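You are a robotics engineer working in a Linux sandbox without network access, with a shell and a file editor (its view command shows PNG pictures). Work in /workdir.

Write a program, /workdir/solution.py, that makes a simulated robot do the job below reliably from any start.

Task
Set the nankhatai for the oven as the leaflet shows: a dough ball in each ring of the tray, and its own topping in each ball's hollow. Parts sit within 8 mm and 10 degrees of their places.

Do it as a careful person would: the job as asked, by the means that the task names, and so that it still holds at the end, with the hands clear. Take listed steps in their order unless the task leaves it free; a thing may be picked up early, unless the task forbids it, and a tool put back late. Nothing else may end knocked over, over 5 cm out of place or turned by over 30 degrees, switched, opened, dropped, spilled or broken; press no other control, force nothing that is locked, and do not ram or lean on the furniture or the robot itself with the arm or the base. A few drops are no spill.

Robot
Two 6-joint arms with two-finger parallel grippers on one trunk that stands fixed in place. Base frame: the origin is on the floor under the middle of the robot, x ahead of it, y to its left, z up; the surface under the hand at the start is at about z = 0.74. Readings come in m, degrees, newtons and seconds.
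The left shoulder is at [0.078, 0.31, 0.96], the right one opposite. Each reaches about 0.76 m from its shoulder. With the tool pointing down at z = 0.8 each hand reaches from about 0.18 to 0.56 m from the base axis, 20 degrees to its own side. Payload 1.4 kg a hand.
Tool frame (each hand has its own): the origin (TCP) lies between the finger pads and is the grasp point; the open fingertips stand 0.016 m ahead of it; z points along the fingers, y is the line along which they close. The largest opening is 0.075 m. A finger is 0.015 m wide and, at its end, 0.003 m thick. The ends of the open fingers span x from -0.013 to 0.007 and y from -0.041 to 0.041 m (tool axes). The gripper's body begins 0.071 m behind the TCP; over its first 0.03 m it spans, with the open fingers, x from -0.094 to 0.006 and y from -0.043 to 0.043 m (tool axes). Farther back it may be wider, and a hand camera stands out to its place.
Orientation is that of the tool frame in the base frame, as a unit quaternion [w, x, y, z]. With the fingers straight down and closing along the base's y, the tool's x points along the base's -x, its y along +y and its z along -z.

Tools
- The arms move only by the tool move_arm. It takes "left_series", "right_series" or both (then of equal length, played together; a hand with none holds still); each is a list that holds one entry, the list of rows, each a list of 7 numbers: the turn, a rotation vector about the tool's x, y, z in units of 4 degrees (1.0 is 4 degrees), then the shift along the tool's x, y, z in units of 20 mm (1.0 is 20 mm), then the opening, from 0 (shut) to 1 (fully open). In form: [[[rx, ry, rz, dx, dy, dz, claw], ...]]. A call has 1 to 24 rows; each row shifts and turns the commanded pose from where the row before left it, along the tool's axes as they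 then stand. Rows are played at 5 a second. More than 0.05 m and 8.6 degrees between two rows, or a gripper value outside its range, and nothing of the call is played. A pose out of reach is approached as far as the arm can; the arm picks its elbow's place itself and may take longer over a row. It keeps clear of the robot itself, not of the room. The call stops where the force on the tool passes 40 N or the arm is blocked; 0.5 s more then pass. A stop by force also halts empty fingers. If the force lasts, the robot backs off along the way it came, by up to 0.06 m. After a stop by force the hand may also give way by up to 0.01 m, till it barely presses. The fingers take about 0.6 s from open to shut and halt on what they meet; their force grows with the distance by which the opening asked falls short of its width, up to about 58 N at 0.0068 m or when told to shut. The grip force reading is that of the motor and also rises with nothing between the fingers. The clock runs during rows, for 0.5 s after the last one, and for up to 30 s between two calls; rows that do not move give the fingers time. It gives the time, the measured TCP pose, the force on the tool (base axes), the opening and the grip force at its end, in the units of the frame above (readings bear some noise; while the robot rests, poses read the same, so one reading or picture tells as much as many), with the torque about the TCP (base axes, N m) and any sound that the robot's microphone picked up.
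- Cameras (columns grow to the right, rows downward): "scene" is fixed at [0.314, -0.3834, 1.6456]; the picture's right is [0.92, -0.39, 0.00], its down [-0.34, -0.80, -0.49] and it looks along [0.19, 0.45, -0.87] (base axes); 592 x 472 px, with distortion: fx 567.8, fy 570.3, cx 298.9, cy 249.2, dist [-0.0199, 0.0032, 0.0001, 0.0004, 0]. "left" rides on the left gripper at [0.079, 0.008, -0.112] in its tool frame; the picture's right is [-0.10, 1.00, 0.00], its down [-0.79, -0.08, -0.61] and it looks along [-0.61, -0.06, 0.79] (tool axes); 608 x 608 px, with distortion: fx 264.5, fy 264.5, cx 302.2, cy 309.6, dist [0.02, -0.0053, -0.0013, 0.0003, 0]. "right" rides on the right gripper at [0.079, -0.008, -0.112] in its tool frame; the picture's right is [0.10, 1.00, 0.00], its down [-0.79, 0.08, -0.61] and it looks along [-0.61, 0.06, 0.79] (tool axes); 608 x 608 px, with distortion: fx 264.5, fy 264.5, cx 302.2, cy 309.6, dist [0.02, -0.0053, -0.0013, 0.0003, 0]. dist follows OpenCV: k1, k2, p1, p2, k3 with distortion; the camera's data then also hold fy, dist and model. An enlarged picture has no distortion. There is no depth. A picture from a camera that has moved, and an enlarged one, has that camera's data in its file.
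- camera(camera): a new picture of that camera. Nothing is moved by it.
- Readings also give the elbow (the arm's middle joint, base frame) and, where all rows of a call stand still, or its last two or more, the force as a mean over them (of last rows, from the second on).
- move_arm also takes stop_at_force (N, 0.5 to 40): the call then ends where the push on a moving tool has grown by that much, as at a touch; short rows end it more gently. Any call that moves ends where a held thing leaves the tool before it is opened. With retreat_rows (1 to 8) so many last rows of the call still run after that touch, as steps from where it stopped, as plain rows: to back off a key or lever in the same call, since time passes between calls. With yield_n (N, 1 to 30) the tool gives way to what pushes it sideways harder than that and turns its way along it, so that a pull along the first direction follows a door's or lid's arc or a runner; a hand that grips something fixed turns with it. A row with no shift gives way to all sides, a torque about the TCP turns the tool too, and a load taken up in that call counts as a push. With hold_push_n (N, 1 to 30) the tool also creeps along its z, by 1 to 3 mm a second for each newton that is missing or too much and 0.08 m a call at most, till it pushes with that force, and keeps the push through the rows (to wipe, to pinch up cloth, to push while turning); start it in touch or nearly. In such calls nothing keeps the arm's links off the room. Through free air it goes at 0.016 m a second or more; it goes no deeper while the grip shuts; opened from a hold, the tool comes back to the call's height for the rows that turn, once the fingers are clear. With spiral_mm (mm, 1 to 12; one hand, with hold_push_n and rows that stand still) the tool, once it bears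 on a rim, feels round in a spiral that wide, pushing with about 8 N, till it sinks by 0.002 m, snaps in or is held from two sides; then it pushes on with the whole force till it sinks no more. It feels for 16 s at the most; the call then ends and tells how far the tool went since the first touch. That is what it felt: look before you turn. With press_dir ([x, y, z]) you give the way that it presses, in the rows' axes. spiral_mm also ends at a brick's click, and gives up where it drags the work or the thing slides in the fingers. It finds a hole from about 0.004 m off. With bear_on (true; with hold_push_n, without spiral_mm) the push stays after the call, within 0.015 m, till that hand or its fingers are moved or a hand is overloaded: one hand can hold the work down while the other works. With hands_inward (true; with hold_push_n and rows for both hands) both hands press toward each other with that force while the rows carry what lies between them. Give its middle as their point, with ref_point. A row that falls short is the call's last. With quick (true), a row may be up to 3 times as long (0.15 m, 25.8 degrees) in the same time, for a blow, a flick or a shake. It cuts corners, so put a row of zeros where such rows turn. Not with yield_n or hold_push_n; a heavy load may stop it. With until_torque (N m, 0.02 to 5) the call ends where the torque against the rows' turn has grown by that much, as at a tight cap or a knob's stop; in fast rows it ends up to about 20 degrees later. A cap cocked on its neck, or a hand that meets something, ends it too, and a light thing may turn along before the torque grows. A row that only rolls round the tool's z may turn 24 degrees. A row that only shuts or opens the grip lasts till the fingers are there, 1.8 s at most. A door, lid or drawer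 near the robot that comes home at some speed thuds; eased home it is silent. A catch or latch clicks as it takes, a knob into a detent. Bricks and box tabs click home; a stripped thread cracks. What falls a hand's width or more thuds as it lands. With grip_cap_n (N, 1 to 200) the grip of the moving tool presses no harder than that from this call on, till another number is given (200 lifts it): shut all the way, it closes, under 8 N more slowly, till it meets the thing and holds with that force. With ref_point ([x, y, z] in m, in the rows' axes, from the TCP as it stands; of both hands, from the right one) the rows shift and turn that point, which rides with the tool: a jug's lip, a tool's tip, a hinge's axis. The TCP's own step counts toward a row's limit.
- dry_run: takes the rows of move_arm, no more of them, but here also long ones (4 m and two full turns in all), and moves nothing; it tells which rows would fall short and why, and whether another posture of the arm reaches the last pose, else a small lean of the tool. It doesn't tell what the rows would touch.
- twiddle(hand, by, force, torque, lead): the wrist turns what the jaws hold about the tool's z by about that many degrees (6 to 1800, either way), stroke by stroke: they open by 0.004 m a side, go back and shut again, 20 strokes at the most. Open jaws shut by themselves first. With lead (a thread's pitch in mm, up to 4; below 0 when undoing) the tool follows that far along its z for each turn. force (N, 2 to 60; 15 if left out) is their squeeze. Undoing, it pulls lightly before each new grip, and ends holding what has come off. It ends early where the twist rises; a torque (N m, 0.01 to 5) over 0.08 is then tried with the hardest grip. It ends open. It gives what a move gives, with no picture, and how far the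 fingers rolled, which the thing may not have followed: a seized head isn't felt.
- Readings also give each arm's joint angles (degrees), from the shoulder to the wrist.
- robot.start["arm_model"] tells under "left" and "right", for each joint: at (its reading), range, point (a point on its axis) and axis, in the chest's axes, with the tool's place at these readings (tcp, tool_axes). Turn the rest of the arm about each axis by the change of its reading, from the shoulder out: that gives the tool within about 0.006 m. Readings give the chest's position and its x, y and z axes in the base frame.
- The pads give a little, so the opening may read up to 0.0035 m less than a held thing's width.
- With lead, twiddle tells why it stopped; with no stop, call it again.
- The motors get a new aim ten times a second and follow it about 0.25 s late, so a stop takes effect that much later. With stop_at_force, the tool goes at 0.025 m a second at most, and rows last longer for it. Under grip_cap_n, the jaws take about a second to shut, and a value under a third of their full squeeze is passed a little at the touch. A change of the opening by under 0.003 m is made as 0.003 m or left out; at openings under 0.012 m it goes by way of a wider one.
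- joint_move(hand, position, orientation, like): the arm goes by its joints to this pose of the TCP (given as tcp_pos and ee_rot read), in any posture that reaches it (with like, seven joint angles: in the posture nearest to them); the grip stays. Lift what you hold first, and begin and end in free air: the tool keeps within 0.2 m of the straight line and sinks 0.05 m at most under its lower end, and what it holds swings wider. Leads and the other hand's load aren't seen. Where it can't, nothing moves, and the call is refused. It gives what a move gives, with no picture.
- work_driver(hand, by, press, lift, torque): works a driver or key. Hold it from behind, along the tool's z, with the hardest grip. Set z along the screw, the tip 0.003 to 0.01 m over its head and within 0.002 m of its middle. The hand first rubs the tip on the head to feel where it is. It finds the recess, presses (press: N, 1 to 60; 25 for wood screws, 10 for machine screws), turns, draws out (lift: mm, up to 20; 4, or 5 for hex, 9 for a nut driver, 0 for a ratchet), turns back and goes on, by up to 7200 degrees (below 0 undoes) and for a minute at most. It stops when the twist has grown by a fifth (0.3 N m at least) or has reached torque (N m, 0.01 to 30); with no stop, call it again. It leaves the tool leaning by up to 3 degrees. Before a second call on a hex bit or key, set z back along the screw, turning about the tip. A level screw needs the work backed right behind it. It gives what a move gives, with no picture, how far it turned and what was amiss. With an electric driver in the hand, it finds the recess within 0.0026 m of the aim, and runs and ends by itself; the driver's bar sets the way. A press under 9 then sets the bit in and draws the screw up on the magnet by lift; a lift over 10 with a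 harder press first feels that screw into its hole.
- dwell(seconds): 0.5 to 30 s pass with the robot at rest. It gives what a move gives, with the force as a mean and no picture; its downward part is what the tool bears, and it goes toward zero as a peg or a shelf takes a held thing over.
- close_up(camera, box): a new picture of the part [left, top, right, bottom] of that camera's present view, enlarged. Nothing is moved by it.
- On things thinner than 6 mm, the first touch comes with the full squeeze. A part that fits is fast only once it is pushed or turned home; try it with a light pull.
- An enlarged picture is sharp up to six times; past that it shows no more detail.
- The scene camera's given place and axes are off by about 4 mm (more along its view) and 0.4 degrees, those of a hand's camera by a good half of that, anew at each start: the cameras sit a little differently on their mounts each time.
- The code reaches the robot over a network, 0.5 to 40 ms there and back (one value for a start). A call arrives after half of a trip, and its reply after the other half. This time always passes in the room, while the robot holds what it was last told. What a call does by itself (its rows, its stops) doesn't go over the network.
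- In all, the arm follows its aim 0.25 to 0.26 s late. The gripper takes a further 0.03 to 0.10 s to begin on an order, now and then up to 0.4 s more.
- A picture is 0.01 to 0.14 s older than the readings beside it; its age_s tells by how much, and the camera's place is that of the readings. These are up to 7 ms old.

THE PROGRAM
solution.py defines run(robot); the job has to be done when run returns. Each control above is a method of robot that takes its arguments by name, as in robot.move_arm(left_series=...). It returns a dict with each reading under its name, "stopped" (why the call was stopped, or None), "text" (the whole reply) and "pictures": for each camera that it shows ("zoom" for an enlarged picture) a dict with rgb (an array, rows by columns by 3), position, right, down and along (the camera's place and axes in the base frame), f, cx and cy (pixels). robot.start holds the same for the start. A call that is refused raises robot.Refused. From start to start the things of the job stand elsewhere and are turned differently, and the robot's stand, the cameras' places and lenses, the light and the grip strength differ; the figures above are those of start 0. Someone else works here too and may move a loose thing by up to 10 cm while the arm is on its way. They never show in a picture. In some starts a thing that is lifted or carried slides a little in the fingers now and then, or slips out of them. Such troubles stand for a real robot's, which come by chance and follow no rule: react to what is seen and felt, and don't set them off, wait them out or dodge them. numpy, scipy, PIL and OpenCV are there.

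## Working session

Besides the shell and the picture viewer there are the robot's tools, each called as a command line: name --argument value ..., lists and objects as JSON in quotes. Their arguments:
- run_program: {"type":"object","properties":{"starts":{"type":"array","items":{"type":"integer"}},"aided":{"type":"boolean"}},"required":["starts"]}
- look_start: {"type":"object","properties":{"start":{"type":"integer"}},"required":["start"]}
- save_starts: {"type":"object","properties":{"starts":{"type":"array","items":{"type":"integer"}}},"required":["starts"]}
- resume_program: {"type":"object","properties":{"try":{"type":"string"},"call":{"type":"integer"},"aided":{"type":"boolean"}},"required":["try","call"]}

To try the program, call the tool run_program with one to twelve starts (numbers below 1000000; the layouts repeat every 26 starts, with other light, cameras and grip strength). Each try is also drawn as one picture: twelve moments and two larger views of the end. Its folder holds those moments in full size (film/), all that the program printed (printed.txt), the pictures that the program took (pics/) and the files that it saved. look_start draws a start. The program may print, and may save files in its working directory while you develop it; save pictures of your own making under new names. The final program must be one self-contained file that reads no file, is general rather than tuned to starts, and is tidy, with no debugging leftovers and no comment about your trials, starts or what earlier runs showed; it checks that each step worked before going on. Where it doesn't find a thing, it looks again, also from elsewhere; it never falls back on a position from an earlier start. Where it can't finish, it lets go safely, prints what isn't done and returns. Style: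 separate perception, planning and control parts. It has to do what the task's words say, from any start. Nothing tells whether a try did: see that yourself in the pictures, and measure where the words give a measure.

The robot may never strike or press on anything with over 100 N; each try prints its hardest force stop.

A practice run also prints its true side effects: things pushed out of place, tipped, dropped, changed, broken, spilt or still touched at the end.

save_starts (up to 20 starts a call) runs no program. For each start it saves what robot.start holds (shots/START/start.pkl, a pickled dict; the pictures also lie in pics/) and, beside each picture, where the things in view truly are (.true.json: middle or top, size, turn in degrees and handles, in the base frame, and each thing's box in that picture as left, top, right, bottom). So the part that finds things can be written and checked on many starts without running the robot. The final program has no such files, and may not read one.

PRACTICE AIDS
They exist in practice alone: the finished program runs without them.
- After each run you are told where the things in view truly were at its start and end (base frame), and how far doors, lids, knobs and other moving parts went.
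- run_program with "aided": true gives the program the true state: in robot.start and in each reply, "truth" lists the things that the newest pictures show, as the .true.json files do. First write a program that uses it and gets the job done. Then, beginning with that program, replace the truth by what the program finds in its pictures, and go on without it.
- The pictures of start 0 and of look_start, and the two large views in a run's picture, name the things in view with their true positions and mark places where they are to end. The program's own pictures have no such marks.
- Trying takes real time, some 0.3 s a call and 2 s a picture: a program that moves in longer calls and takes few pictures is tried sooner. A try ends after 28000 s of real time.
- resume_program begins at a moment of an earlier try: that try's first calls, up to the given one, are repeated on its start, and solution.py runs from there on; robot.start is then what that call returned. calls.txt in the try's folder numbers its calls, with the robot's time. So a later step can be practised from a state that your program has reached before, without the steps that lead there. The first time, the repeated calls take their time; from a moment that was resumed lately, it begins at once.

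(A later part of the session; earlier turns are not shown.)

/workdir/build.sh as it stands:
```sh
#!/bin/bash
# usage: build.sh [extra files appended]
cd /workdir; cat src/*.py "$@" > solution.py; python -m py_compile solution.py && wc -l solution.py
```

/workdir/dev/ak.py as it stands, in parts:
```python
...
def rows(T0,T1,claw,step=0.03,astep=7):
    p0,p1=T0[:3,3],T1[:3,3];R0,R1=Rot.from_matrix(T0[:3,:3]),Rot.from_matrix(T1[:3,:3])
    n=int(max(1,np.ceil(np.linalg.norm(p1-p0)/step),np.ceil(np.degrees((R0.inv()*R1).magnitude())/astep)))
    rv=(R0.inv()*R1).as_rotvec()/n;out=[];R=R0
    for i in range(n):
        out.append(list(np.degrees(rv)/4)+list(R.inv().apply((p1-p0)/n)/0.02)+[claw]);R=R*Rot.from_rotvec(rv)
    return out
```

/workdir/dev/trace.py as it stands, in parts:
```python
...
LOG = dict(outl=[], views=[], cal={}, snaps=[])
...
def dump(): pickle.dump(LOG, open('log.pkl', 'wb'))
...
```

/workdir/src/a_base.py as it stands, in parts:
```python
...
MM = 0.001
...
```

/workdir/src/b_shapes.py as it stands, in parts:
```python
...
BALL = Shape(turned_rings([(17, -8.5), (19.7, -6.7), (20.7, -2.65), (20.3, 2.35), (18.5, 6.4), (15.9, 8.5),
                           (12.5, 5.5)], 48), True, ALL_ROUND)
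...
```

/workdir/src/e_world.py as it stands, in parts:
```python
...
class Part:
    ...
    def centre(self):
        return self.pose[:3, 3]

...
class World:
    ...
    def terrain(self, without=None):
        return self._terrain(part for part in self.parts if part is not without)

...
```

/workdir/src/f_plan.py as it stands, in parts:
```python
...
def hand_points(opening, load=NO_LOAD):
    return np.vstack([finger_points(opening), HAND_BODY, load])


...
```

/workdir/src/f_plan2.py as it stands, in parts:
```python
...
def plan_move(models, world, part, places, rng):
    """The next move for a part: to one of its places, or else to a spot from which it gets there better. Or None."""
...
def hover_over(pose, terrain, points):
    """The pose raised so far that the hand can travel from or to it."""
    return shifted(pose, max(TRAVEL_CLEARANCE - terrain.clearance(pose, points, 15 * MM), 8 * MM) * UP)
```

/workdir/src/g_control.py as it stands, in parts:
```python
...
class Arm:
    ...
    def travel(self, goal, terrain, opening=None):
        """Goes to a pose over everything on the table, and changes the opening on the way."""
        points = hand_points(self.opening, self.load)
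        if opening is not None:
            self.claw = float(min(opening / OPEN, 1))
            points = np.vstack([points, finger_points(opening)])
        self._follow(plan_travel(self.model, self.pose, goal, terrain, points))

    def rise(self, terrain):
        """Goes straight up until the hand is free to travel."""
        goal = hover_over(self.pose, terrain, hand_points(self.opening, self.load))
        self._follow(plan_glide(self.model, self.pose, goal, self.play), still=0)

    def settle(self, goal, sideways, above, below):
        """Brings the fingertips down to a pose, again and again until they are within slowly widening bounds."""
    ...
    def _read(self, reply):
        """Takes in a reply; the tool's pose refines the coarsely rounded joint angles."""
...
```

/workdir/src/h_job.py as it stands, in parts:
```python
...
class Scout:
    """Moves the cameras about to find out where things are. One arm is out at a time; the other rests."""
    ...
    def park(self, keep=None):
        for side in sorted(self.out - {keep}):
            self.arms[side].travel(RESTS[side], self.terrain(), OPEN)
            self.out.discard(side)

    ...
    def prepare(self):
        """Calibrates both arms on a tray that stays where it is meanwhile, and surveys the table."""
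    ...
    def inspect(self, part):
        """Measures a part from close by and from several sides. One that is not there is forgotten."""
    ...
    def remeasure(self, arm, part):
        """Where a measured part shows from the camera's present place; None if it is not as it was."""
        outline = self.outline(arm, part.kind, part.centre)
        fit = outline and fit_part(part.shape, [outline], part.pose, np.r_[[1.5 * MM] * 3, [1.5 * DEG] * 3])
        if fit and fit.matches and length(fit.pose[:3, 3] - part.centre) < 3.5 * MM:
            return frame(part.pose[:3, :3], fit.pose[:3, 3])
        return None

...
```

```bash
cd /workdir && cat > dev/t_grips.py <<'E'
import pickle,glob,sys,numpy as np
R={}
for f in sorted(glob.glob(f'/workdir/runs/{sys.argv[1]}_*/log.pkl')):
    for name,kind,c,out in pickle.load(open(f,'rb'))['grips']:
        R.setdefault(name,[]).append((f.split('start')[1].split('/')[0],kind,out))
for name,l in R.items():
    print('==',name)
    for s,kind,out in l:
        print(s,kind[:4],'%.1fs'%np.mean([o[1][0][3]-o[0] for o in out]),' '.join('%.1f/%.1f%s%s'%(o[1][-1][0],o[1][-1][1],'S'*any(x[2] for x in o[1]),'<%.0f/%.0f'%o[1][0][:2] if abs(o[1][0][0]-o[1][-1][0])>0.7 else '') for o in out))
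E
python dev/t_grips.py 018
```

```text
== ramp36.5
30 card 2.6s 36.5/0.1 37.0/0.2 36.0/0.7 37.2/0.0 36.7/0.3 36.2/0.2 38.2/0.1 36.2/0.3 36.5/0.1 36.7/0.7 36.2/0.1 36.2/0.5 36.5/0.3 35.5/0.8 36.5/0.5 36.5/0.4 36.7/0.5 36.7/0.2 36.2/0.2 36.7/0.6 35.8/0.3 36.7/0.6
32 rose 2.3s 36.7/0.0S 35.8/1.2 36.0/0.5 36.0/0.8 36.2/1.2 36.7/0.2 36.0/1.0 36.2/0.5 36.5/0.0 36.5/0.1 36.2/0.7 36.5/0.5 36.5/0.3 36.5/0.3 35.8/1.1 37.0/0.1 37.0/0.1 36.5/0.5 36.7/0.0 36.7/0.0 36.0/1.5 37.0/0.1
34 coco 2.4s 36.0/2.1S 36.5/2.1S 35.7/2.8 36.2/2.0S 36.8/2.3S 36.5/1.9S 36.5/2.3S 36.0/2.0S 36.0/2.5S 36.0/2.7S 36.5/2.7S 36.2/2.4S 35.7/2.6 36.0/2.9 36.0/2.6S 36.0/2.2S 36.0/2.8 36.8/0.6 34.8/2.5 36.5/1.4S 36.0/1.2S 35.7/1.4
36 coco 2.2s 36.0/2.2S 34.7/3.8 36.6/1.5S 35.7/1.8 36.0/1.9 36.3/0.1<33/30 38.4/0.1 36.6/0.1 36.6/0.0 35.7/0.9 36.0/0.3 36.9/0.0 36.9/0.0 36.0/0.4 38.1/0.1 36.6/0.0 36.6/0.2 36.6/0.1 36.6/0.0 36.6/0.1 36.6/0.0 36.6/0.2
38 rose 2.9s 36.6/0.8<30/14 36.6/0.1 36.6/0.4 35.7/0.8 36.9/0.0 36.0/0.5 36.6/0.6 36.6/0.1 36.6/0.6 36.3/0.2 36.6/0.1 36.6/0.4 36.3/0.7 36.3/1.0 36.6/0.1 35.7/0.5 36.9/0.5 36.9/1.2 37.2/0.0 36.3/0.8 36.6/0.7 35.7/0.7
41 coco 2.3s 36.3/0.0 36.3/0.2 36.5/0.1 35.3/0.9 35.5/0.6 36.5/0.3 36.7/0.2 36.7/0.0 35.7/0.1 35.7/0.6 36.9/0.1 36.9/0.2 35.9/0.0 36.1/0.6 36.1/0.0 36.3/0.1 36.1/0.7 36.3/0.4 36.7/0.2 36.5/0.1 36.5/0.1 36.5/0.0
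== cap1.5pos36
30 coco 1.6s 37.9/1.5 36.5/1.9 34.3/3.3<39/1 36.0/2.7<38/11 35.5/2.8<37/12 37.9/1.4 38.2/1.1 39.6/1.1 36.2/2.9<37/8 36.2/1.8S 35.0/3.7<38/1 30.7/21.9<38/1 35.5/0.9 34.6/2.0 34.8/0.8 34.8/1.2 34.3/1.3 35.5/0.4 36.5/0.2 34.6/0.9 34.8/0.9 34.3/1.1
32 coco 1.7s 36.5/1.9<38/12 36.0/1.8<37/9 38.2/0.9 34.8/2.9<38/1 38.2/1.3 36.5/1.9<37/6 37.9/0.9 35.5/2.1<37/11 34.3/4.0<39/1 36.5/14.5<38/1 38.2/1.4 35.5/2.8<37/8 36.2/2.3<37/7 36.5/1.5<37/6 34.6/4.0S 36.0/2.1<37/6 36.5/1.1<39/0 35.0/2.0S 36.5/1.2<37/1 34.8/2.5<36/11 36.2/1.8 34.8/2.5<36/11
34 card 1.7s 35.4/2.2<36/7 35.1/3.0<36/7 35.7/2.9S 36.2/1.6 35.7/2.3 35.7/2.8S 36.0/2.5 37.4/1.9 35.1/2.9<37/10 36.2/1.7 37.7/1.3 37.7/1.3 36.2/2.2 35.7/2.6 35.7/2.8S 36.0/2.2 35.7/2.4 36.2/2.4S 35.7/2.3 35.7/2.3S 35.4/3.2<36/10 37.7/1.1
36 rose 1.9s 37.8/1.5 35.7/2.3S 34.4/3.6S 35.7/2.2 35.7/2.3S 37.8/0.5 34.4/3.8S 36.0/2.7S 36.9/1.7S<34/4 35.7/2.2S 37.8/0.5 36.0/0.1S<29/14 34.4/1.9 36.3/0.2 35.7/2.0 36.0/1.7 35.3/1.7 34.7/2.7 35.3/2.4 36.3/1.6 34.7/2.8 36.6/0.0
41 rose 1.7s 38.0/0.5 37.2/0.9 35.0/2.9S 35.5/2.6 34.4/3.3S 37.6/1.2 35.2/2.7<36/7 35.0/3.3<36/9 37.2/0.6 35.0/2.9<36/7 34.8/2.7S 37.2/0.9 37.4/1.2 37.6/0.8 37.0/1.6 37.2/0.9 37.4/1.2 34.4/2.8S 34.4/3.1S 36.7/1.5 37.2/1.4 35.5/0.1S<30/5
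== cap2
30 rose 1.9s 35.5/2.8<37/8 36.0/2.6 35.8/2.3 33.8/4.6 35.5/2.6<37/12 33.4/4.5<34/9 31.0/21.5<36/15 31.0/4.9 31.0/4.7<35/13 32.6/2.7<34/8 31.0/4.3<35/2 34.6/1.2 33.1/2.4 28.8/4.1<30/9 31.7/3.1<33/11 32.4/2.3<34/8 33.6/0.9 31.2/3.0<34/10 31.9/2.5 31.7/3.0<34/12 29.8/1.0<34/1 31.4/2.9<32/6
32 card 2.1s 37.4/2.6 37.7/1.5 33.1/4.5<37/1 35.5/2.5 34.1/3.8<38/20 35.3/2.9 33.6/4.6<37/2 32.9/5.4<37/2 35.0/3.2 34.8/2.8<38/12 35.5/2.3 34.3/3.6 29.8/10.4<33/11 34.1/1.9 34.3/1.7 32.2/3.1<33/9 34.1/1.2 31.7/3.7<34/9 32.4/2.9 34.8/1.8 30.5/6.1<35/2 31.9/3.0
34 rose 1.9s 35.4/2.7 36.8/1.6 33.9/4.1<37/1 34.5/3.3 36.2/1.5<37/2 35.7/2.0 35.4/2.6 34.2/3.3 34.2/3.5 37.4/1.1 36.0/2.1 36.5/1.4 33.6/4.1 35.1/2.3<39/1 36.8/2.2 37.1/1.3 34.8/2.5 34.5/3.0 36.0/2.0 34.8/2.9 33.6/4.8 32.5/5.8<36/16
36 coco 1.7s 36.0/2.7 34.7/9.0<38/0 35.0/3.2 37.5/0.7 35.0/3.2<36/10 35.7/2.4 35.3/3.1 32.9/5.9<38/1 37.2/1.4 35.7/2.2 34.4/3.6<36/9 36.0/2.6 34.1/4.3<35/6 35.7/2.9 35.3/3.4 35.0/3.7 35.7/2.0 35.3/2.9 35.7/2.5 35.3/2.8 35.7/2.9 35.3/3.1
38 card 1.8s 34.4/3.3 34.7/3.3 37.2/2.1 35.3/2.5 39.7/1.6 35.3/1.7 39.7/1.3 34.1/3.8 37.5/1.9 37.8/2.1 37.2/2.1 35.7/2.4<38/8 37.8/12.5 36.0/2.3<40/2 36.0/2.7<39/2 37.2/1.8 30.1/6.8<34/13 30.1/5.4<34/2 34.4/1.1 32.5/1.8 35.0/2.0 34.4/1.9
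41 coco 1.8s 34.8/3.0 36.3/1.9 35.9/2.1 37.4/1.6 35.9/3.1 34.8/3.1<36/8 37.2/1.6 35.0/3.4 35.5/2.8 34.6/3.0 36.9/0.9 34.6/3.4 33.8/4.3 36.5/1.7 35.0/2.6 34.2/3.7 34.2/3.5 35.0/3.0 32.9/5.7 36.3/2.0 34.6/3.3<37/9 39.0/3.3<40/2
== pos37
30 coco 2.7s 37.0/0.2S 37.0/0.6 37.2/0.3 37.4/0.4 37.4/0.8 37.4/0.5 37.7/0.1 36.7/0.0 36.7/0.4 37.0/0.6 37.0/0.3 37.0/0.4 37.0/0.8 37.2/0.5 37.2/0.2 37.2/0.0 37.2/0.0 37.2/0.7 37.4/0.7 37.4/0.3 37.7/0.0<35/1 36.7/0.5
32 card 1.0s 37.2/1.2 36.7/2.4S 37.0/1.6S 37.2/1.2 36.5/1.8S 37.0/1.2S 37.2/1.6 36.5/2.1S 36.5/1.9S 36.5/2.6S 37.0/1.7S 37.2/2.0 36.0/2.5S 37.2/1.5 36.0/2.4S 37.2/1.5 36.5/2.3S 36.7/1.7S 37.2/1.4 35.8/2.7S 37.0/2.0S 37.2/1.5
34 rose 1.0s 36.8/1.7S 37.1/1.6 36.8/1.8S<38/0 37.1/1.2S 37.4/1.8 35.7/3.0S 36.8/1.5S 37.1/1.5 35.4/2.7S 35.7/2.5S 36.8/1.6S 37.1/1.5S 35.4/2.8S 35.7/3.0S 36.8/1.7S 37.1/1.5 35.1/2.8S 35.7/2.7S 36.8/1.4S 37.1/1.5 36.5/1.6S<35/3 36.8/1.7S
36 rose 1.1s 36.0/2.1S 36.3/1.4S 35.7/3.3S 37.2/1.9S 34.4/3.6S<35/2 34.7/3.8S 36.9/2.1S 36.3/2.4S 36.0/2.1S 35.7/2.7S 36.9/1.4S 36.3/1.9S 36.0/2.8S 36.0/2.3S 35.7/2.7S 36.9/1.9S 36.3/2.6S 35.7/2.8<37/9 36.9/1.8S 36.0/2.5S 36.3/2.4S 36.3/2.6S
38 coco 1.0s 36.0/2.1S 36.0/2.4S 35.7/1.9 36.9/1.1S 35.7/1.6S 36.9/1.7 35.7/2.1S 36.9/1.7S 35.7/2.5S 36.9/1.4S 36.3/1.3S 36.3/1.7S 35.7/2.7S 36.9/1.1S 36.9/1.6 35.7/1.7S 36.9/1.6S 36.0/2.4S 37.2/1.3 35.7/2.6S 36.9/1.1S 36.0/2.5S
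41 card 1.0s 36.9/1.8S 37.2/1.9 36.3/2.0S 36.3/2.2S 36.5/2.2S 36.5/2.0S 36.5/2.4S 36.1/1.8S 36.7/1.5S 36.9/1.5S 37.2/0.8 36.7/2.0S 36.9/2.0S 37.2/1.8 37.4/0.0S 37.4/0.2 37.4/0.0 37.4/0.1 37.4/0.1 37.4/0.0 37.4/0.0 37.4/0.0
== cap1
30 card 1.9s 37.2/1.6<38/8 38.4/1.4 36.7/1.7<38/6 35.0/3.5 36.5/2.3 36.5/2.1 36.0/2.6 38.2/0.7 36.0/2.0 36.5/2.0<39/8 38.6/1.1 35.3/3.1 38.4/1.3 36.5/1.8 35.0/3.7<38/12 38.2/1.5 36.0/2.5<39/6 38.2/1.2 29.0/9.8<34/15 27.1/19.3<30/11 32.6/0.8 32.9/0.9
32 rose 1.8s 38.9/1.0 36.5/2.1 35.0/3.0<40/0 34.6/3.2<39/1 34.8/3.2 38.9/0.5 36.0/2.7 36.5/2.5<37/6 34.8/3.2 36.5/2.2<38/11 39.6/0.5 37.0/2.1 36.5/1.9<38/8 38.6/0.8 37.0/2.2 39.1/0.5 36.5/1.6<37/5 37.0/2.3 34.6/4.1<38/10 29.8/0.5<35/5 36.0/1.2 35.3/0.8
34 card 1.8s 38.3/0.8 38.3/0.9 36.8/18.2<38/0 37.4/0.9 33.9/3.3<39/0 39.1/1.1 37.4/2.1 37.1/9.2<40/2 31.3/1.9<35/21 36.8/0.7 37.1/2.0 36.2/2.0 36.5/0.4 33.1/3.2<38/2 35.7/8.5<38/1 36.5/1.0 37.7/1.0 36.0/1.3 36.2/0.8 34.2/2.7 36.5/1.3 36.5/0.0
36 card 1.8s 38.1/0.5 38.4/0.6 37.5/1.1 32.5/12.2<39/0 33.8/2.6 36.0/1.1 36.3/1.2 38.4/1.6 35.7/0.9 36.0/2.2 36.3/1.9 37.8/2.0 36.0/2.8 36.6/2.3 36.6/0.8 35.7/1.4 36.0/1.1 38.1/1.2 36.3/1.1 33.5/2.8 37.8/1.8 36.0/1.4
38 card 1.8s 36.3/2.2<38/8 36.9/2.9 36.3/2.3 35.7/2.5 36.3/2.0 36.6/2.1 36.3/2.1<37/7 38.4/1.3 38.7/0.1 36.3/2.0<38/9 38.4/1.4 36.3/2.1 38.4/0.9 36.0/2.8<37/7 35.7/2.7 35.7/2.8 38.7/0.9 38.1/1.6 38.4/0.5 38.1/2.0<39/1 35.7/2.2 35.7/3.2
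41 rose 1.9s 38.4/0.9 36.7/1.7 38.0/1.1 34.4/4.2 35.7/2.7<37/7 38.2/0.9 36.5/1.6 35.9/2.4<37/7 35.5/2.5 38.0/0.9 36.5/2.2 37.8/0.6 31.5/4.4<36/3 35.2/1.8 37.2/1.0 35.0/2.1<36/6 29.3/16.3<34/2 33.8/1.0 35.0/0.4 34.2/1.2 34.4/0.8 34.6/0.8
```

```bash
cd /workdir && cat > dev/exp9.py <<'E'
def call(arm, rows, **k):
    r = arm.robot.move_arm(**{arm.side + '_series': [rows]}, **k); arm._read(r); arm.claw = rows[-1][6]
    if r['stopped']: arm.aim = arm.joints
    return (round(arm.opening * 1000, 1), r[arm.side + '_grip_force'], bool(r['stopped']), r['clock'])
def rest(arm, t=0.5):
    r = arm.robot.dwell(seconds=t); arm._read(r); return (round(arm.opening * 1000, 1), r[arm.side + '_grip_force'], bool(r['stopped']), r['clock'])
def row(w, dz=0): return [0, 0, 0, 0, 0, dz, w / 75]
def cycles(arm, rng, n, tag):
    for k in range(n):
        ask = rng.choice([40, 39.3, 38.6, 37.9]); step = rng.choice([3.3, 6, 12]); moving = rng.random() < 0.4
        pre = [call(arm, [row(50.5)])] if step < 5 else []
        pre.append(call(arm, [row(ask + step)]))
        res = [call(arm, [row(ask, 0.003 * (-1) ** k * moving)]), rest(arm)]
        LOG['grips'].append(dict(tag=tag, k=k, ask=ask, step=step, moving=moving, pre=pre, res=res))
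    call(arm, [row(50.5)]); dump()
def _run(robot):
    s = Scout(robot); s.prepare(); w = s.world; models = [a.model for a in s.arms.values()]; LOG['grips'] = []
    balls = sorted([p for p in w.parts if p.shape is BALL], key=lambda p: p.centre[0])[:4]
    rng = np.random.default_rng(int(robot.start['left_tcp_pos'][0] * 1e5))
    cycles(s.arms['right'], rng, 25, 'air')
    for number, part in enumerate(balls):
        if part not in w.parts: continue
        s.inspect(part)
        if not part.exact: continue
        mv = plan_move(models, w, part, {}, s.rng)
        if mv is None: continue
        arm = s.arm(mv.side); g = mv.grasp; T = w.terrain()
        arm.travel(hover_over(part.pose @ g.holds, T, hand_points(g.openings)), T, g.openings)
        seen = s.remeasure(arm, part)
        if seen is None: continue
        arm.settle(seen @ g.holds, 1.5 * MM, 1.5 * MM, 1.2 * MM)
        cycles(arm, rng, 40, f'{part.kind[:4]}{number}')
        arm.rise(T)
    s.park()
E
./build.sh dev/trace.py dev/exp9.py; rm -rf runs/018_*/pics/*zoom*
python - <<'E'
import pickle
for name,kind,c,out in pickle.load(open('runs/018_start30/log.pkl','rb'))['grips']:
    print(name,[round(o[1][0][3]-o[0],1) for o in out][:12],[round(o[2][3]-o[1][1][3],1) for o in out][:12],[o[2][0] for o in out][:6])
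E
```

```text
2044 solution.py
ramp36.5 [2.6, 2.1, 2.7, 2.6, 6.9, 2.1, 2.1, 2.1, 2.1, 2.1, 2.1, 2.1] [0.9, 0.8, 0.9, 0.9, 0.9, 0.7, 0.9, 0.9, 1.0, 0.9, 0.9, 0.9] [54.5, 52.1, 57.1, 52.3, 56.6, 48.2]
cap1.5pos36 [2.1, 1.1, 1.3, 1.3, 1.5, 1.9, 1.6, 1.5, 1.7, 2.6, 1.1, 1.3] [0.7, 0.9, 0.9, 0.9, 0.9, 0.8, 0.9, 0.9, 0.9, 0.7, 0.9, 0.9] [47.0, 50.4, 48.5, 51.8, 56.4, 50.9]
cap2 [2.0, 1.4, 1.5, 2.0, 1.5, 2.5, 1.8, 2.3, 2.0, 2.1, 1.5, 2.1] [0.9, 0.9, 0.7, 0.9, 0.9, 0.9, 0.9, 0.9, 0.9, 0.7, 0.9, 0.9] [49.7, 52.1, 50.6, 51.8, 56.4, 49.4]
pos37 [1.6, 1.0, 1.3, 5.5, 5.5, 1.1, 1.7, 0.9, 0.9, 0.9, 0.9, 1.0] [0.8, 0.9, 0.9, 0.9, 0.7, 0.9, 0.9, 0.9, 0.9, 0.9, 0.9, 0.9] [55.9, 50.9, 52.3, 55.4, 48.5, 56.4]
cap1 [1.9, 1.9, 1.9, 2.3, 1.8, 2.3, 2.2, 1.3, 1.9, 1.7, 1.5, 2.2] [0.9, 0.9, 0.9, 0.9, 0.9, 0.9, 0.9, 0.7, 0.9, 0.9, 0.9, 0.9] [57.1, 58.3, 54.7, 49.9, 56.4, 55.4]
```

run_program --starts '[27,29,31,35,39]' --aided true

```text
start 27: the program ran to its end; ended at 879 s after 737 calls; force stops 0; side effects: bt round3 broken; picture: runs/019_start27/film.png
truly, at the start (base frame, m): lined oven tray middle [0.532, 0.087, 0.746], turned -90.0 degrees; cardamom dough ball middle [0.538, 0.388, 0.756], turned -93.0 degrees; whole almond middle [0.627, -0.129, 0.746], turned -72.0 degrees; cardamom dough ball middle [0.609, 0.311, 0.756], turned -93.0 degrees; whole almond middle [0.462, -0.116, 0.752], turned 84.0 degrees; cardamom dough ball middle [0.468, 0.465, 0.756], turned -93.0 degrees; whole almond middle [0.423, -0.157, 0.744], turned 96.0 degrees; rose dough ball middle [0.462, 0.283, 0.756], turned -165.0 degrees; candied cherry middle [0.437, -0.192, 0.755], turned -11.0 degrees; rose dough ball middle [0.542, 0.462, 0.756], turned -93.0 degrees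; candied cherry middle [0.435, -0.239, 0.755], turned 5.0 degrees; rose dough ball middle [0.626, 0.394, 0.756], turned -87.0 degrees; candied cherry middle [0.511, -0.276, 0.755], turned 30.0 degrees; cocoa dough ball middle [0.615, 0.459, 0.756], turned -93.0 degrees; pistachio kernel middle [0.465, -0.295, 0.753], turned -55.0 degrees; cocoa dough ball middle [0.439, 0.404, 0.756], turned 19.0 degrees
truly, at the end (base frame, m): lined oven tray middle [0.532, 0.087, 0.746], turned -90.0 degrees; cardamom dough ball middle [0.541, 0.389, 0.756], turned -93.0 degrees; whole almond middle [0.627, -0.129, 0.746], turned -72.0 degrees; cardamom dough ball middle [0.612, 0.311, 0.756], turned -93.0 degrees; whole almond middle [0.462, -0.116, 0.752], turned 84.0 degrees; cardamom dough ball middle [0.469, 0.466, 0.756], turned -92.0 degrees; whole almond middle [0.423, -0.157, 0.744], turned 96.0 degrees; rose dough ball middle [0.465, 0.286, 0.756], turned -164.0 degrees; candied cherry middle [0.437, -0.192, 0.755], turned -11.0 degrees; rose dough ball middle [0.545, 0.463, 0.756], turned -93.0 degrees; candied cherry middle [0.435, -0.239, 0.755], turned 5.0 degrees; rose dough ball middle [0.629, 0.395, 0.756], turned -87.0 degrees; candied cherry middle [0.511, -0.276, 0.755], turned 30.0 degrees; cocoa dough ball middle [0.619, 0.459, 0.756], turned -93.0 degrees; pistachio kernel middle [0.465, -0.295, 0.753], turned -55.0 degrees; cocoa dough ball middle [0.442, 0.405, 0.756], turned 13.0 degrees

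start 29: the program ran to its end; ended at 858 s after 737 calls; force stops 0; side effects: none; picture: runs/019_start29/film.png
truly, at the start (base frame, m): lined oven tray middle [0.547, 0.12, 0.746], turned -89.0 degrees; cardamom dough ball middle [0.535, 0.421, 0.756], turned -90.0 degrees; whole almond middle [0.507, -0.142, 0.752], turned 55.0 degrees; cardamom dough ball middle [0.593, 0.333, 0.756], turned 11.0 degrees; whole almond middle [0.594, -0.152, 0.752], turned 146.0 degrees; cardamom dough ball middle [0.473, 0.51, 0.756], turned 2.0 degrees; whole almond middle [0.61, -0.113, 0.752], turned 166.0 degrees; rose dough ball middle [0.471, 0.341, 0.756], turned 69.0 degrees; candied cherry middle [0.431, -0.204, 0.755], turned 36.0 degrees; rose dough ball middle [0.535, 0.495, 0.756], turned -90.0 degrees; candied cherry middle [0.528, -0.069, 0.755], turned -11.0 degrees; rose dough ball middle [0.631, 0.408, 0.756], turned -108.0 degrees; candied cherry middle [0.437, -0.255, 0.747], turned 160.0 degrees; cocoa dough ball middle [0.623, 0.497, 0.756], turned -40.0 degrees; pistachio kernel middle [0.506, -0.287, 0.745], turned -1.0 degrees; cocoa dough ball middle [0.415, 0.413, 0.755], turned 135.0 degrees
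truly, at the end (base frame, m): lined oven tray middle [0.547, 0.12, 0.746], turned -89.0 degrees; cardamom dough ball middle [0.534, 0.422, 0.756], turned -90.0 degrees; whole almond middle [0.507, -0.142, 0.752], turned 55.0 degrees; cardamom dough ball middle [0.592, 0.334, 0.756], turned 11.0 degrees; whole almond middle [0.594, -0.152, 0.752], turned 146.0 degrees; cardamom dough ball middle [0.472, 0.511, 0.756], turned 2.0 degrees; whole almond middle [0.61, -0.113, 0.752], turned 166.0 degrees; rose dough ball middle [0.471, 0.34, 0.756], turned 60.0 degrees; candied cherry middle [0.431, -0.204, 0.755], turned 36.0 degrees; rose dough ball middle [0.537, 0.497, 0.756], turned -88.0 degrees; candied cherry middle [0.528, -0.069, 0.755], turned -11.0 degrees; rose dough ball middle [0.63, 0.409, 0.756], turned -108.0 degrees; candied cherry middle [0.437, -0.255, 0.747], turned 160.0 degrees; cocoa dough ball middle [0.622, 0.498, 0.756], turned -40.0 degrees; pistachio kernel middle [0.506, -0.287, 0.745], turned -1.0 degrees; cocoa dough ball middle [0.406, 0.414, 0.753], turned 140.0 degrees

start 31: the program ran to its end; ended at 895 s after 743 calls; force stops 0; side effects: bt round3 broken; bt round4 broken; picture: runs/019_start31/film.png
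truly, at the start (base frame, m): lined oven tray middle [0.54, 0.125, 0.746], turned -90.0 degrees; cardamom dough ball middle [0.542, 0.429, 0.756], turned -92.0 degrees; whole almond middle [0.444, -0.101, 0.752], turned 125.0 degrees; cardamom dough ball middle [0.651, 0.316, 0.756], turned 50.0 degrees; whole almond middle [0.594, -0.152, 0.752], turned -15.0 degrees; cardamom dough ball middle [0.426, 0.527, 0.755], turned -133.0 degrees; whole almond middle [0.444, -0.217, 0.752], turned -127.0 degrees; rose dough ball middle [0.443, 0.327, 0.756], turned 173.0 degrees; candied cherry middle [0.497, -0.038, 0.747], turned 12.0 degrees; rose dough ball middle [0.528, 0.526, 0.756], turned 9.0 degrees; candied cherry middle [0.654, -0.206, 0.747], turned -134.0 degrees; rose dough ball middle [0.616, 0.427, 0.756], turned -92.0 degrees; candied cherry middle [0.484, -0.112, 0.755], turned 89.0 degrees; cocoa dough ball middle [0.613, 0.524, 0.756], turned -14.0 degrees; pistachio kernel middle [0.542, -0.137, 0.753], turned -111.0 degrees; cocoa dough ball middle [0.468, 0.431, 0.756], turned -92.0 degrees
truly, at the end (base frame, m): lined oven tray middle [0.54, 0.125, 0.746], turned -90.0 degrees; cardamom dough ball middle [0.545, 0.428, 0.756], turned -92.0 degrees; whole almond middle [0.444, -0.101, 0.752], turned 125.0 degrees; cardamom dough ball middle [0.653, 0.316, 0.756], turned 50.0 degrees; whole almond middle [0.594, -0.152, 0.752], turned -15.0 degrees; cardamom dough ball middle [0.416, 0.526, 0.752], turned -150.0 degrees; rose dough ball middle [0.446, 0.326, 0.756], turned 173.0 degrees; candied cherry middle [0.497, -0.038, 0.747], turned 12.0 degrees; rose dough ball middle [0.53, 0.525, 0.756], turned 8.0 degrees; candied cherry middle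 [0.654, -0.206, 0.747], turned -134.0 degrees; rose dough ball middle [0.619, 0.426, 0.756], turned -92.0 degrees; candied cherry middle [0.484, -0.112, 0.755], turned 89.0 degrees; cocoa dough ball middle [0.616, 0.523, 0.756], turned -14.0 degrees; pistachio kernel middle [0.542, -0.137, 0.753], turned -111.0 degrees; cocoa dough ball middle [0.467, 0.43, 0.756], turned -89.0 degrees; pistachio kernel middle [0.561, -0.219, 0.753], turned -58.0 degrees

start 35: the program ran to its end; ended at 890 s after 746 calls; force stops 0; side effects: none; picture: runs/019_start35/film.png
truly, at the start (base frame, m): lined oven tray middle [0.527, 0.126, 0.746], turned -91.0 degrees; cardamom dough ball middle [0.535, 0.42, 0.756], turned -90.0 degrees; whole almond middle [0.448, -0.25, 0.752], turned 91.0 degrees; cardamom dough ball middle [0.656, 0.344, 0.754], turned -48.0 degrees; whole almond middle [0.502, -0.213, 0.752], turned -62.0 degrees; cardamom dough ball middle [0.421, 0.503, 0.756], turned 173.0 degrees; whole almond middle [0.489, -0.162, 0.752], turned 148.0 degrees; rose dough ball middle [0.431, 0.364, 0.756], turned 6.0 degrees; candied cherry middle [0.571, -0.034, 0.747], turned -26.0 degrees; rose dough ball middle [0.551, 0.492, 0.756], turned 133.0 degrees; candied cherry middle [0.528, -0.159, 0.755], turned 59.0 degrees; rose dough ball middle [0.609, 0.42, 0.756], turned -90.0 degrees; candied cherry middle [0.462, -0.072, 0.755], turned -18.0 degrees; cocoa dough ball middle [0.621, 0.488, 0.756], turned 108.0 degrees; pistachio kernel middle [0.569, -0.25, 0.753], turned -175.0 degrees; cocoa dough ball middle [0.433, 0.431, 0.756], turned -4.0 degrees
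truly, at the end (base frame, m): lined oven tray middle [0.527, 0.126, 0.746], turned -91.0 degrees; cardamom dough ball middle [0.536, 0.421, 0.756], turned -90.0 degrees; whole almond middle [0.448, -0.25, 0.752], turned 91.0 degrees; cardamom dough ball middle [0.659, 0.343, 0.754], turned -47.0 degrees; whole almond middle [0.502, -0.213, 0.752], turned -62.0 degrees; cardamom dough ball middle [0.422, 0.503, 0.756], turned 169.0 degrees; whole almond middle [0.489, -0.162, 0.752], turned 148.0 degrees; rose dough ball middle [0.429, 0.365, 0.756], turned -2.0 degrees; candied cherry middle [0.571, -0.034, 0.747], turned -26.0 degrees; rose dough ball middle [0.551, 0.492, 0.756], turned 133.0 degrees; candied cherry middle [0.528, -0.159, 0.755], turned 59.0 degrees; rose dough ball middle [0.609, 0.42, 0.756], turned -90.0 degrees; candied cherry middle [0.462, -0.072, 0.755], turned -18.0 degrees; cocoa dough ball middle [0.621, 0.488, 0.756], turned 108.0 degrees; pistachio kernel middle [0.569, -0.25, 0.753], turned -175.0 degrees; cocoa dough ball middle [0.432, 0.431, 0.756], turned -5.0 degrees

start 39: the program ran to its end; ended at 895 s after 740 calls; force stops 0; side effects: none; picture: runs/019_start39/film.png
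truly, at the start (base frame, m): lined oven tray middle [0.52, 0.221, 0.746], turned -90.0 degrees; cardamom dough ball middle [0.548, 0.52, 0.756], turned -84.0 degrees; whole almond middle [0.462, -0.066, 0.752], turned 9.0 degrees; cardamom dough ball middle [0.629, 0.454, 0.756], turned -84.0 degrees; whole almond middle [0.433, -0.003, 0.752], turned 99.0 degrees; cardamom dough ball middle [0.529, 0.595, 0.756], turned -115.0 degrees; whole almond middle [0.604, -0.016, 0.752], turned -132.0 degrees; rose dough ball middle [0.444, 0.435, 0.756], turned -154.0 degrees; candied cherry middle [0.539, -0.124, 0.755], turned -167.0 degrees; rose dough ball middle [0.429, 0.524, 0.756], turned -4.0 degrees; candied cherry middle [0.5, -0.105, 0.755], turned -78.0 degrees; rose dough ball middle [0.622, 0.528, 0.756], turned -84.0 degrees; candied cherry middle [0.558, -0.048, 0.755], turned 143.0 degrees; cocoa dough ball middle [0.615, 0.601, 0.756], turned -84.0 degrees; pistachio kernel middle [0.372, -0.125, 0.745], turned 86.0 degrees; cocoa dough ball middle [0.491, 0.52, 0.756], turned 8.0 degrees
truly, at the end (base frame, m): lined oven tray middle [0.52, 0.221, 0.746], turned -90.0 degrees; cardamom dough ball middle [0.549, 0.52, 0.756], turned -84.0 degrees; whole almond middle [0.462, -0.066, 0.752], turned 9.0 degrees; cardamom dough ball middle [0.63, 0.454, 0.756], turned -84.0 degrees; whole almond middle [0.433, -0.003, 0.752], turned 99.0 degrees; cardamom dough ball middle [0.529, 0.595, 0.756], turned -115.0 degrees; whole almond middle [0.604, -0.016, 0.752], turned -132.0 degrees; rose dough ball middle [0.445, 0.434, 0.756], turned -159.0 degrees; candied cherry middle [0.539, -0.124, 0.755], turned -167.0 degrees; rose dough ball middle [0.422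, 0.524, 0.753], turned -1.0 degrees; candied cherry middle [0.5, -0.105, 0.755], turned -78.0 degrees; rose dough ball middle [0.622, 0.528, 0.756], turned -84.0 degrees; candied cherry middle [0.558, -0.048, 0.755], turned 143.0 degrees; cocoa dough ball middle [0.615, 0.601, 0.756], turned -84.0 degrees; pistachio kernel middle [0.372, -0.125, 0.745], turned 86.0 degrees; cocoa dough ball middle [0.492, 0.52, 0.756], turned 6.0 degrees
```

```bash
cd /workdir && cat > dev/t_grips2.py <<'E'
import pickle,glob,sys,numpy as np
G=[]
for f in sorted(glob.glob(f'/workdir/runs/{sys.argv[1]}_*/log.pkl')):
    for g in pickle.load(open(f,'rb'))['grips']: g['s']=f.split('start')[1].split('/')[0]; G.append(g)
def stat(l):
    o=np.array([g['res'][-1][0]-g['ask'] for g in l]);F=np.array([g['res'][-1][1] for g in l]);T=np.array([g['res'][0][3]-g['pre'][-1][3] for g in l])
    return 'n%3d S%3.0f%% off %5.2f sd %.2f min %4.1f max %4.1f F %.2f T %.1f max %.1f'%(len(l),100*np.mean([g['res'][0][2] for g in l]),o.mean(),o.std(),o.min(),o.max(),F.mean(),T.mean(),T.max())
for air in (1,0):
  for mv in (0,1):
    for step in (3.3,6,12):
        for ask in ([None] if air else (40,39.3,38.6,37.9)):
            l=[g for g in G if (g['tag']=='air')==air and g['moving']==mv and g['step']==step and ask in (None,g['ask'])]
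            if l: print('air' if air else 'ball',mv,step,ask,stat(l))
print('odd ones')
for i,g in enumerate(G):
    if g['res'][0][0]<g['ask']-2.5 or g['res'][0][3]-g['pre'][-1][3]>2 or g['res'][1][0]<g['ask']-2.5: print(g['s'],g['tag'],g['k'],g['ask'],g['step'],g['moving'],g['pre'][-1][:3],[r[:3] for r in g['res']],'%.1f'%(g['res'][0][3]-g['pre'][-1][3]))
for key in sorted({(g['s'],g['tag']) for g in G if g['tag']!='air'}):
    l=[g for g in G if (g['s'],g['tag'])==key];c=np.array([g['res'][-1][1]-0.45*(41-g['res'][-1][0]) for g in l]);print(key,np.round(c.reshape(-1,5).mean(1),1))
E
python dev/t_grips2.py 019
```

```text
air 0 3.3 None n 26 S  0% off  0.03 sd 0.27 min -0.5 max  0.5 F 0.06 T 1.0 max 1.3
air 0 6 None n 21 S  0% off  0.03 sd 0.24 min -0.5 max  0.5 F 0.06 T 0.9 max 1.0
air 0 12 None n 25 S  0% off -0.04 sd 0.30 min -0.5 max  0.5 F 0.06 T 0.9 max 1.0
air 1 3.3 None n 19 S  0% off -0.04 sd 0.22 min -0.4 max  0.3 F 0.08 T 1.0 max 1.3
air 1 6 None n 16 S  0% off  0.07 sd 0.28 min -0.4 max  0.4 F 0.06 T 0.9 max 1.1
air 1 12 None n 18 S  0% off -0.02 sd 0.24 min -0.5 max  0.3 F 0.04 T 0.9 max 1.1
ball 0 3.3 40 n 55 S  0% off  0.01 sd 0.34 min -0.6 max  0.9 F 0.14 T 1.0 max 1.3
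ball 0 3.3 39.3 n 41 S  5% off  0.00 sd 0.24 min -0.5 max  0.5 F 0.25 T 1.0 max 1.3
ball 0 3.3 38.6 n 41 S 17% off -0.11 sd 0.55 min -1.7 max  1.0 F 0.46 T 1.1 max 1.4
ball 0 3.3 37.9 n 46 S 20% off -0.11 sd 0.74 min -1.7 max  1.2 F 0.93 T 1.1 max 1.5
ball 0 6 40 n 51 S  0% off -0.04 sd 0.32 min -0.6 max  1.0 F 0.23 T 1.2 max 5.6
ball 0 6 39.3 n 41 S 10% off -0.02 sd 0.41 min -1.7 max  0.6 F 0.27 T 1.1 max 5.5
ball 0 6 38.6 n 36 S 17% off -0.13 sd 0.56 min -1.7 max  1.0 F 0.56 T 1.1 max 5.6
ball 0 6 37.9 n 32 S 28% off  0.00 sd 0.40 min -1.4 max  0.6 F 0.66 T 1.3 max 5.6
ball 0 12 40 n 35 S  0% off -0.01 sd 0.34 min -0.6 max  0.9 F 0.22 T 0.9 max 1.6
ball 0 12 39.3 n 36 S  3% off -0.03 sd 0.30 min -0.5 max  1.0 F 0.24 T 1.3 max 5.6
ball 0 12 38.6 n 42 S  7% off -0.30 sd 1.23 min -7.6 max  0.5 F 0.75 T 1.5 max 5.6
ball 0 12 37.9 n 28 S 18% off -0.18 sd 0.69 min -1.7 max  1.2 F 0.67 T 1.3 max 5.6
ball 1 3.3 40 n 19 S  0% off -0.02 sd 0.39 min -0.5 max  1.0 F 0.25 T 1.1 max 1.3
ball 1 3.3 39.3 n 25 S  8% off -0.17 sd 0.53 min -1.5 max  1.2 F 0.36 T 1.2 max 1.3
ball 1 3.3 38.6 n 22 S 18% off -0.27 sd 0.62 min -1.7 max  0.6 F 0.48 T 1.0 max 1.6
ball 1 3.3 37.9 n 34 S 24% off -0.23 sd 0.63 min -1.5 max  1.2 F 1.16 T 1.1 max 1.4
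ball 1 6 40 n 19 S  0% off  0.05 sd 0.27 min -0.5 max  0.5 F 0.24 T 1.1 max 5.5
ball 1 6 39.3 n 31 S  6% off -0.06 sd 0.38 min -1.5 max  0.7 F 0.30 T 1.2 max 5.6
ball 1 6 38.6 n 34 S 18% off -0.48 sd 0.77 min -2.3 max  0.5 F 0.90 T 1.3 max 5.6
ball 1 6 37.9 n 23 S 26% off -0.10 sd 0.62 min -1.4 max  1.0 F 0.64 T 1.3 max 5.5
ball 1 12 40 n 35 S  0% off  0.02 sd 0.33 min -0.5 max  0.5 F 0.08 T 0.9 max 1.9
ball 1 12 39.3 n 26 S  4% off -0.22 sd 0.62 min -1.9 max  0.7 F 0.39 T 1.2 max 5.6
ball 1 12 38.6 n 21 S 10% off -0.16 sd 1.05 min -4.5 max  0.6 F 1.50 T 0.9 max 1.8
ball 1 12 37.9 n 27 S 19% off -0.14 sd 0.81 min -1.7 max  1.0 F 0.63 T 1.3 max 5.5
odd ones
27 coco0 6 38.6 12.0 True (50.8, 0.0, False) [(39.6, 0.0, False), (34.1, 23.1, False)] 1.8
27 coco0 10 37.9 6.0 False (44.2, 0.2, False) [(38.5, 1.0, False), (38.5, 0.8, False)] 5.6
27 coco0 18 37.9 6.0 True (44.2, 0.1, False) [(38.3, 0.1, False), (38.3, 0.2, False)] 5.5
27 rose1 25 39.3 6.0 True (45.3, 0.0, False) [(39.6, 0.3, False), (39.6, 1.1, False)] 5.6
27 coco3 27 38.6 12.0 False (50.8, 0.1, False) [(39.6, 0.0, False), (31.0, 12.1, False)] 1.7
27 coco3 30 38.6 12.0 False (50.8, 0.0, False) [(38.9, 0.4, False), (38.9, 0.2, False)] 5.5
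29 coco0 7 37.9 12.0 False (50.0, 0.1, False) [(38.1, 0.2, False), (38.1, 0.5, False)] 5.5
29 coco0 9 37.9 6.0 False (44.1, 0.2, False) [(38.1, 0.5, False), (38.1, 0.5, False)] 5.5
29 rose1 33 37.9 6.0 False (44.1, 0.2, False) [(31.1, 13.7, False), (38.1, 0.0, False)] 0.7
29 card2 20 40.0 12.0 False (52.2, 0.1, False) [(33.3, 13.4, False), (40.3, 0.5, False)] 0.7
29 rose3 22 37.9 12.0 True (50.0, 0.0, False) [(38.1, 0.1, False), (38.1, 0.1, False)] 5.5
31 card0 6 39.3 12.0 False (51.6, 0.1, False) [(39.6, 0.1, False), (39.6, 0.3, False)] 5.5
31 card0 7 39.3 6.0 False (45.6, 0.0, False) [(39.6, 0.2, False), (39.6, 0.5, False)] 5.5
31 card0 10 39.3 12.0 True (51.6, 0.2, False) [(39.6, 0.4, False), (39.6, 0.1, False)] 5.6
31 card0 20 39.3 12.0 False (51.6, 0.1, False) [(39.6, 0.5, False), (39.6, 0.3, False)] 5.6
31 card0 21 38.6 6.0 False (44.7, 0.1, False) [(38.7, 0.8, False), (38.7, 0.3, False)] 5.6
31 card0 37 38.6 12.0 False (50.7, 0.1, False) [(38.7, 0.7, False), (38.7, 0.2, False)] 5.5
31 rose3 10 37.9 6.0 False (44.1, 0.0, False) [(32.7, 4.4, True), (38.1, 0.1, False)] 1.0
35 coco1 38 37.9 6.0 True (43.9, 0.0, False) [(38.2, 0.8, False), (38.2, 0.6, False)] 5.5
35 rose2 8 40.0 6.0 True (46.3, 0.1, False) [(40.3, 0.4, False), (40.3, 0.3, False)] 5.5
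35 rose2 9 40.0 6.0 False (46.3, 0.0, False) [(40.3, 0.7, False), (40.3, 0.6, False)] 5.5
35 rose2 14 39.3 6.0 True (45.5, 0.1, False) [(39.6, 0.1, False), (39.6, 0.4, False)] 5.5
35 rose2 26 38.6 6.0 True (44.8, 0.1, False) [(38.9, 0.9, False), (38.9, 0.2, False)] 5.6
35 rose2 33 37.9 12.0 False (50.0, 0.1, False) [(38.2, 0.1, False), (38.2, 0.3, False)] 5.6
39 rose0 1 40.0 6.0 False (46.1, 0.1, False) [(40.3, 0.0, False), (40.3, 0.4, False)] 5.5
39 rose0 30 37.9 12.0 True (50.2, 0.0, False) [(38.2, 0.2, False), (38.2, 0.3, False)] 5.5
39 rose1 5 40.0 6.0 False (46.3, 0.0, False) [(40.3, 0.4, False), (40.3, 0.3, False)] 5.6
39 coco2 11 38.6 6.0 False (44.6, 0.2, False) [(38.9, 0.4, False), (38.9, 0.8, False)] 2.9
39 coco2 17 38.6 6.0 True (45.1, 0.0, False) [(39.1, 0.1, False), (39.1, 0.0, False)] 5.5
39 coco2 22 38.6 12.0 False (50.9, 0.0, False) [(39.1, 0.0, False), (39.1, 0.4, False)] 5.5
39 coco2 38 38.6 12.0 False (50.9, 0.1, False) [(39.1, 0.3, False), (39.1, 0.6, False)] 5.6
('27', 'card2') [ 0.   0.1 -0.1 -0.2 -0.8 -0.9 -0.8 -0.6]
('27', 'coco0') [-0.2  3.6 -0.5 -0.9 -1.1 -0.8 -1.  -0.8]
('27', 'coco3') [ 0.  -0.3  0.1 -0.4 -0.5  0.9 -0.5 -0.5]
('27', 'rose1') [-0.1 -0.1 -0.6 -0.5 -0.4 -0.4 -0.5 -0.8]
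('29', 'card2') [-0.3 -0.2  0.1 -0.   0.2  0.  -0.   0.2]
('29', 'coco0') [-0.3 -0.6 -0.6 -0.8 -0.8 -0.8 -0.7 -0.8]
('29', 'rose1') [-0.  -0.2 -0.2  0.  -0.4 -0.7 -0.7 -0.9]
('29', 'rose3') [-0.7 -0.6 -0.6 -0.9 -0.9 -0.9 -0.7 -0.8]
('31', 'card0') [-0.2 -0.3 -0.5 -0.4 -0.5 -0.7 -0.7 -0.8]
('31', 'coco2') [ 0.3 -0.9 -0.7 -0.7 -0.7 -0.9 -0.8 -0.8]
('31', 'rose1') [-0.2 -0.3 -0.5 -0.8 -0.8 -0.7 -0.7 -0.8]
('31', 'rose3') [-0.3 -0.4 -0.6 -0.8 -1.1 -0.6 -0.9 -0.9]
('35', 'card0') [-0.1 -0.2 -0.1  0.1 -0.2 -0.5 -0.6  1.5]
('35', 'card3') [ 0.  -0.2 -0.2 -0.3 -0.2 -0.5 -0.6 -0.8]
('35', 'coco1') [-0.2 -0.7 -0.7 -0.6 -0.8 -0.8 -0.8 -0.5]
('35', 'rose2') [-0.3 -0.1 -0.4 -0.6 -0.6 -0.7  1.4 -0.7]
('39', 'card3') [-0.6 -0.6 -0.7 -1.  -0.8 -0.6 -0.8 -0.9]
('39', 'coco2') [-0.3 -0.6 -0.1 -0.6 -0.4 -0.6 -0.8 -0.6]
('39', 'rose0') [-0.4 -0.8 -0.7 -0.6 -0.9 -1.  -0.9 -0.9]
('39', 'rose1') [-0.2 -0.2  0.  -0.6 -0.8 -0.7 -0.9 -0.7]
```

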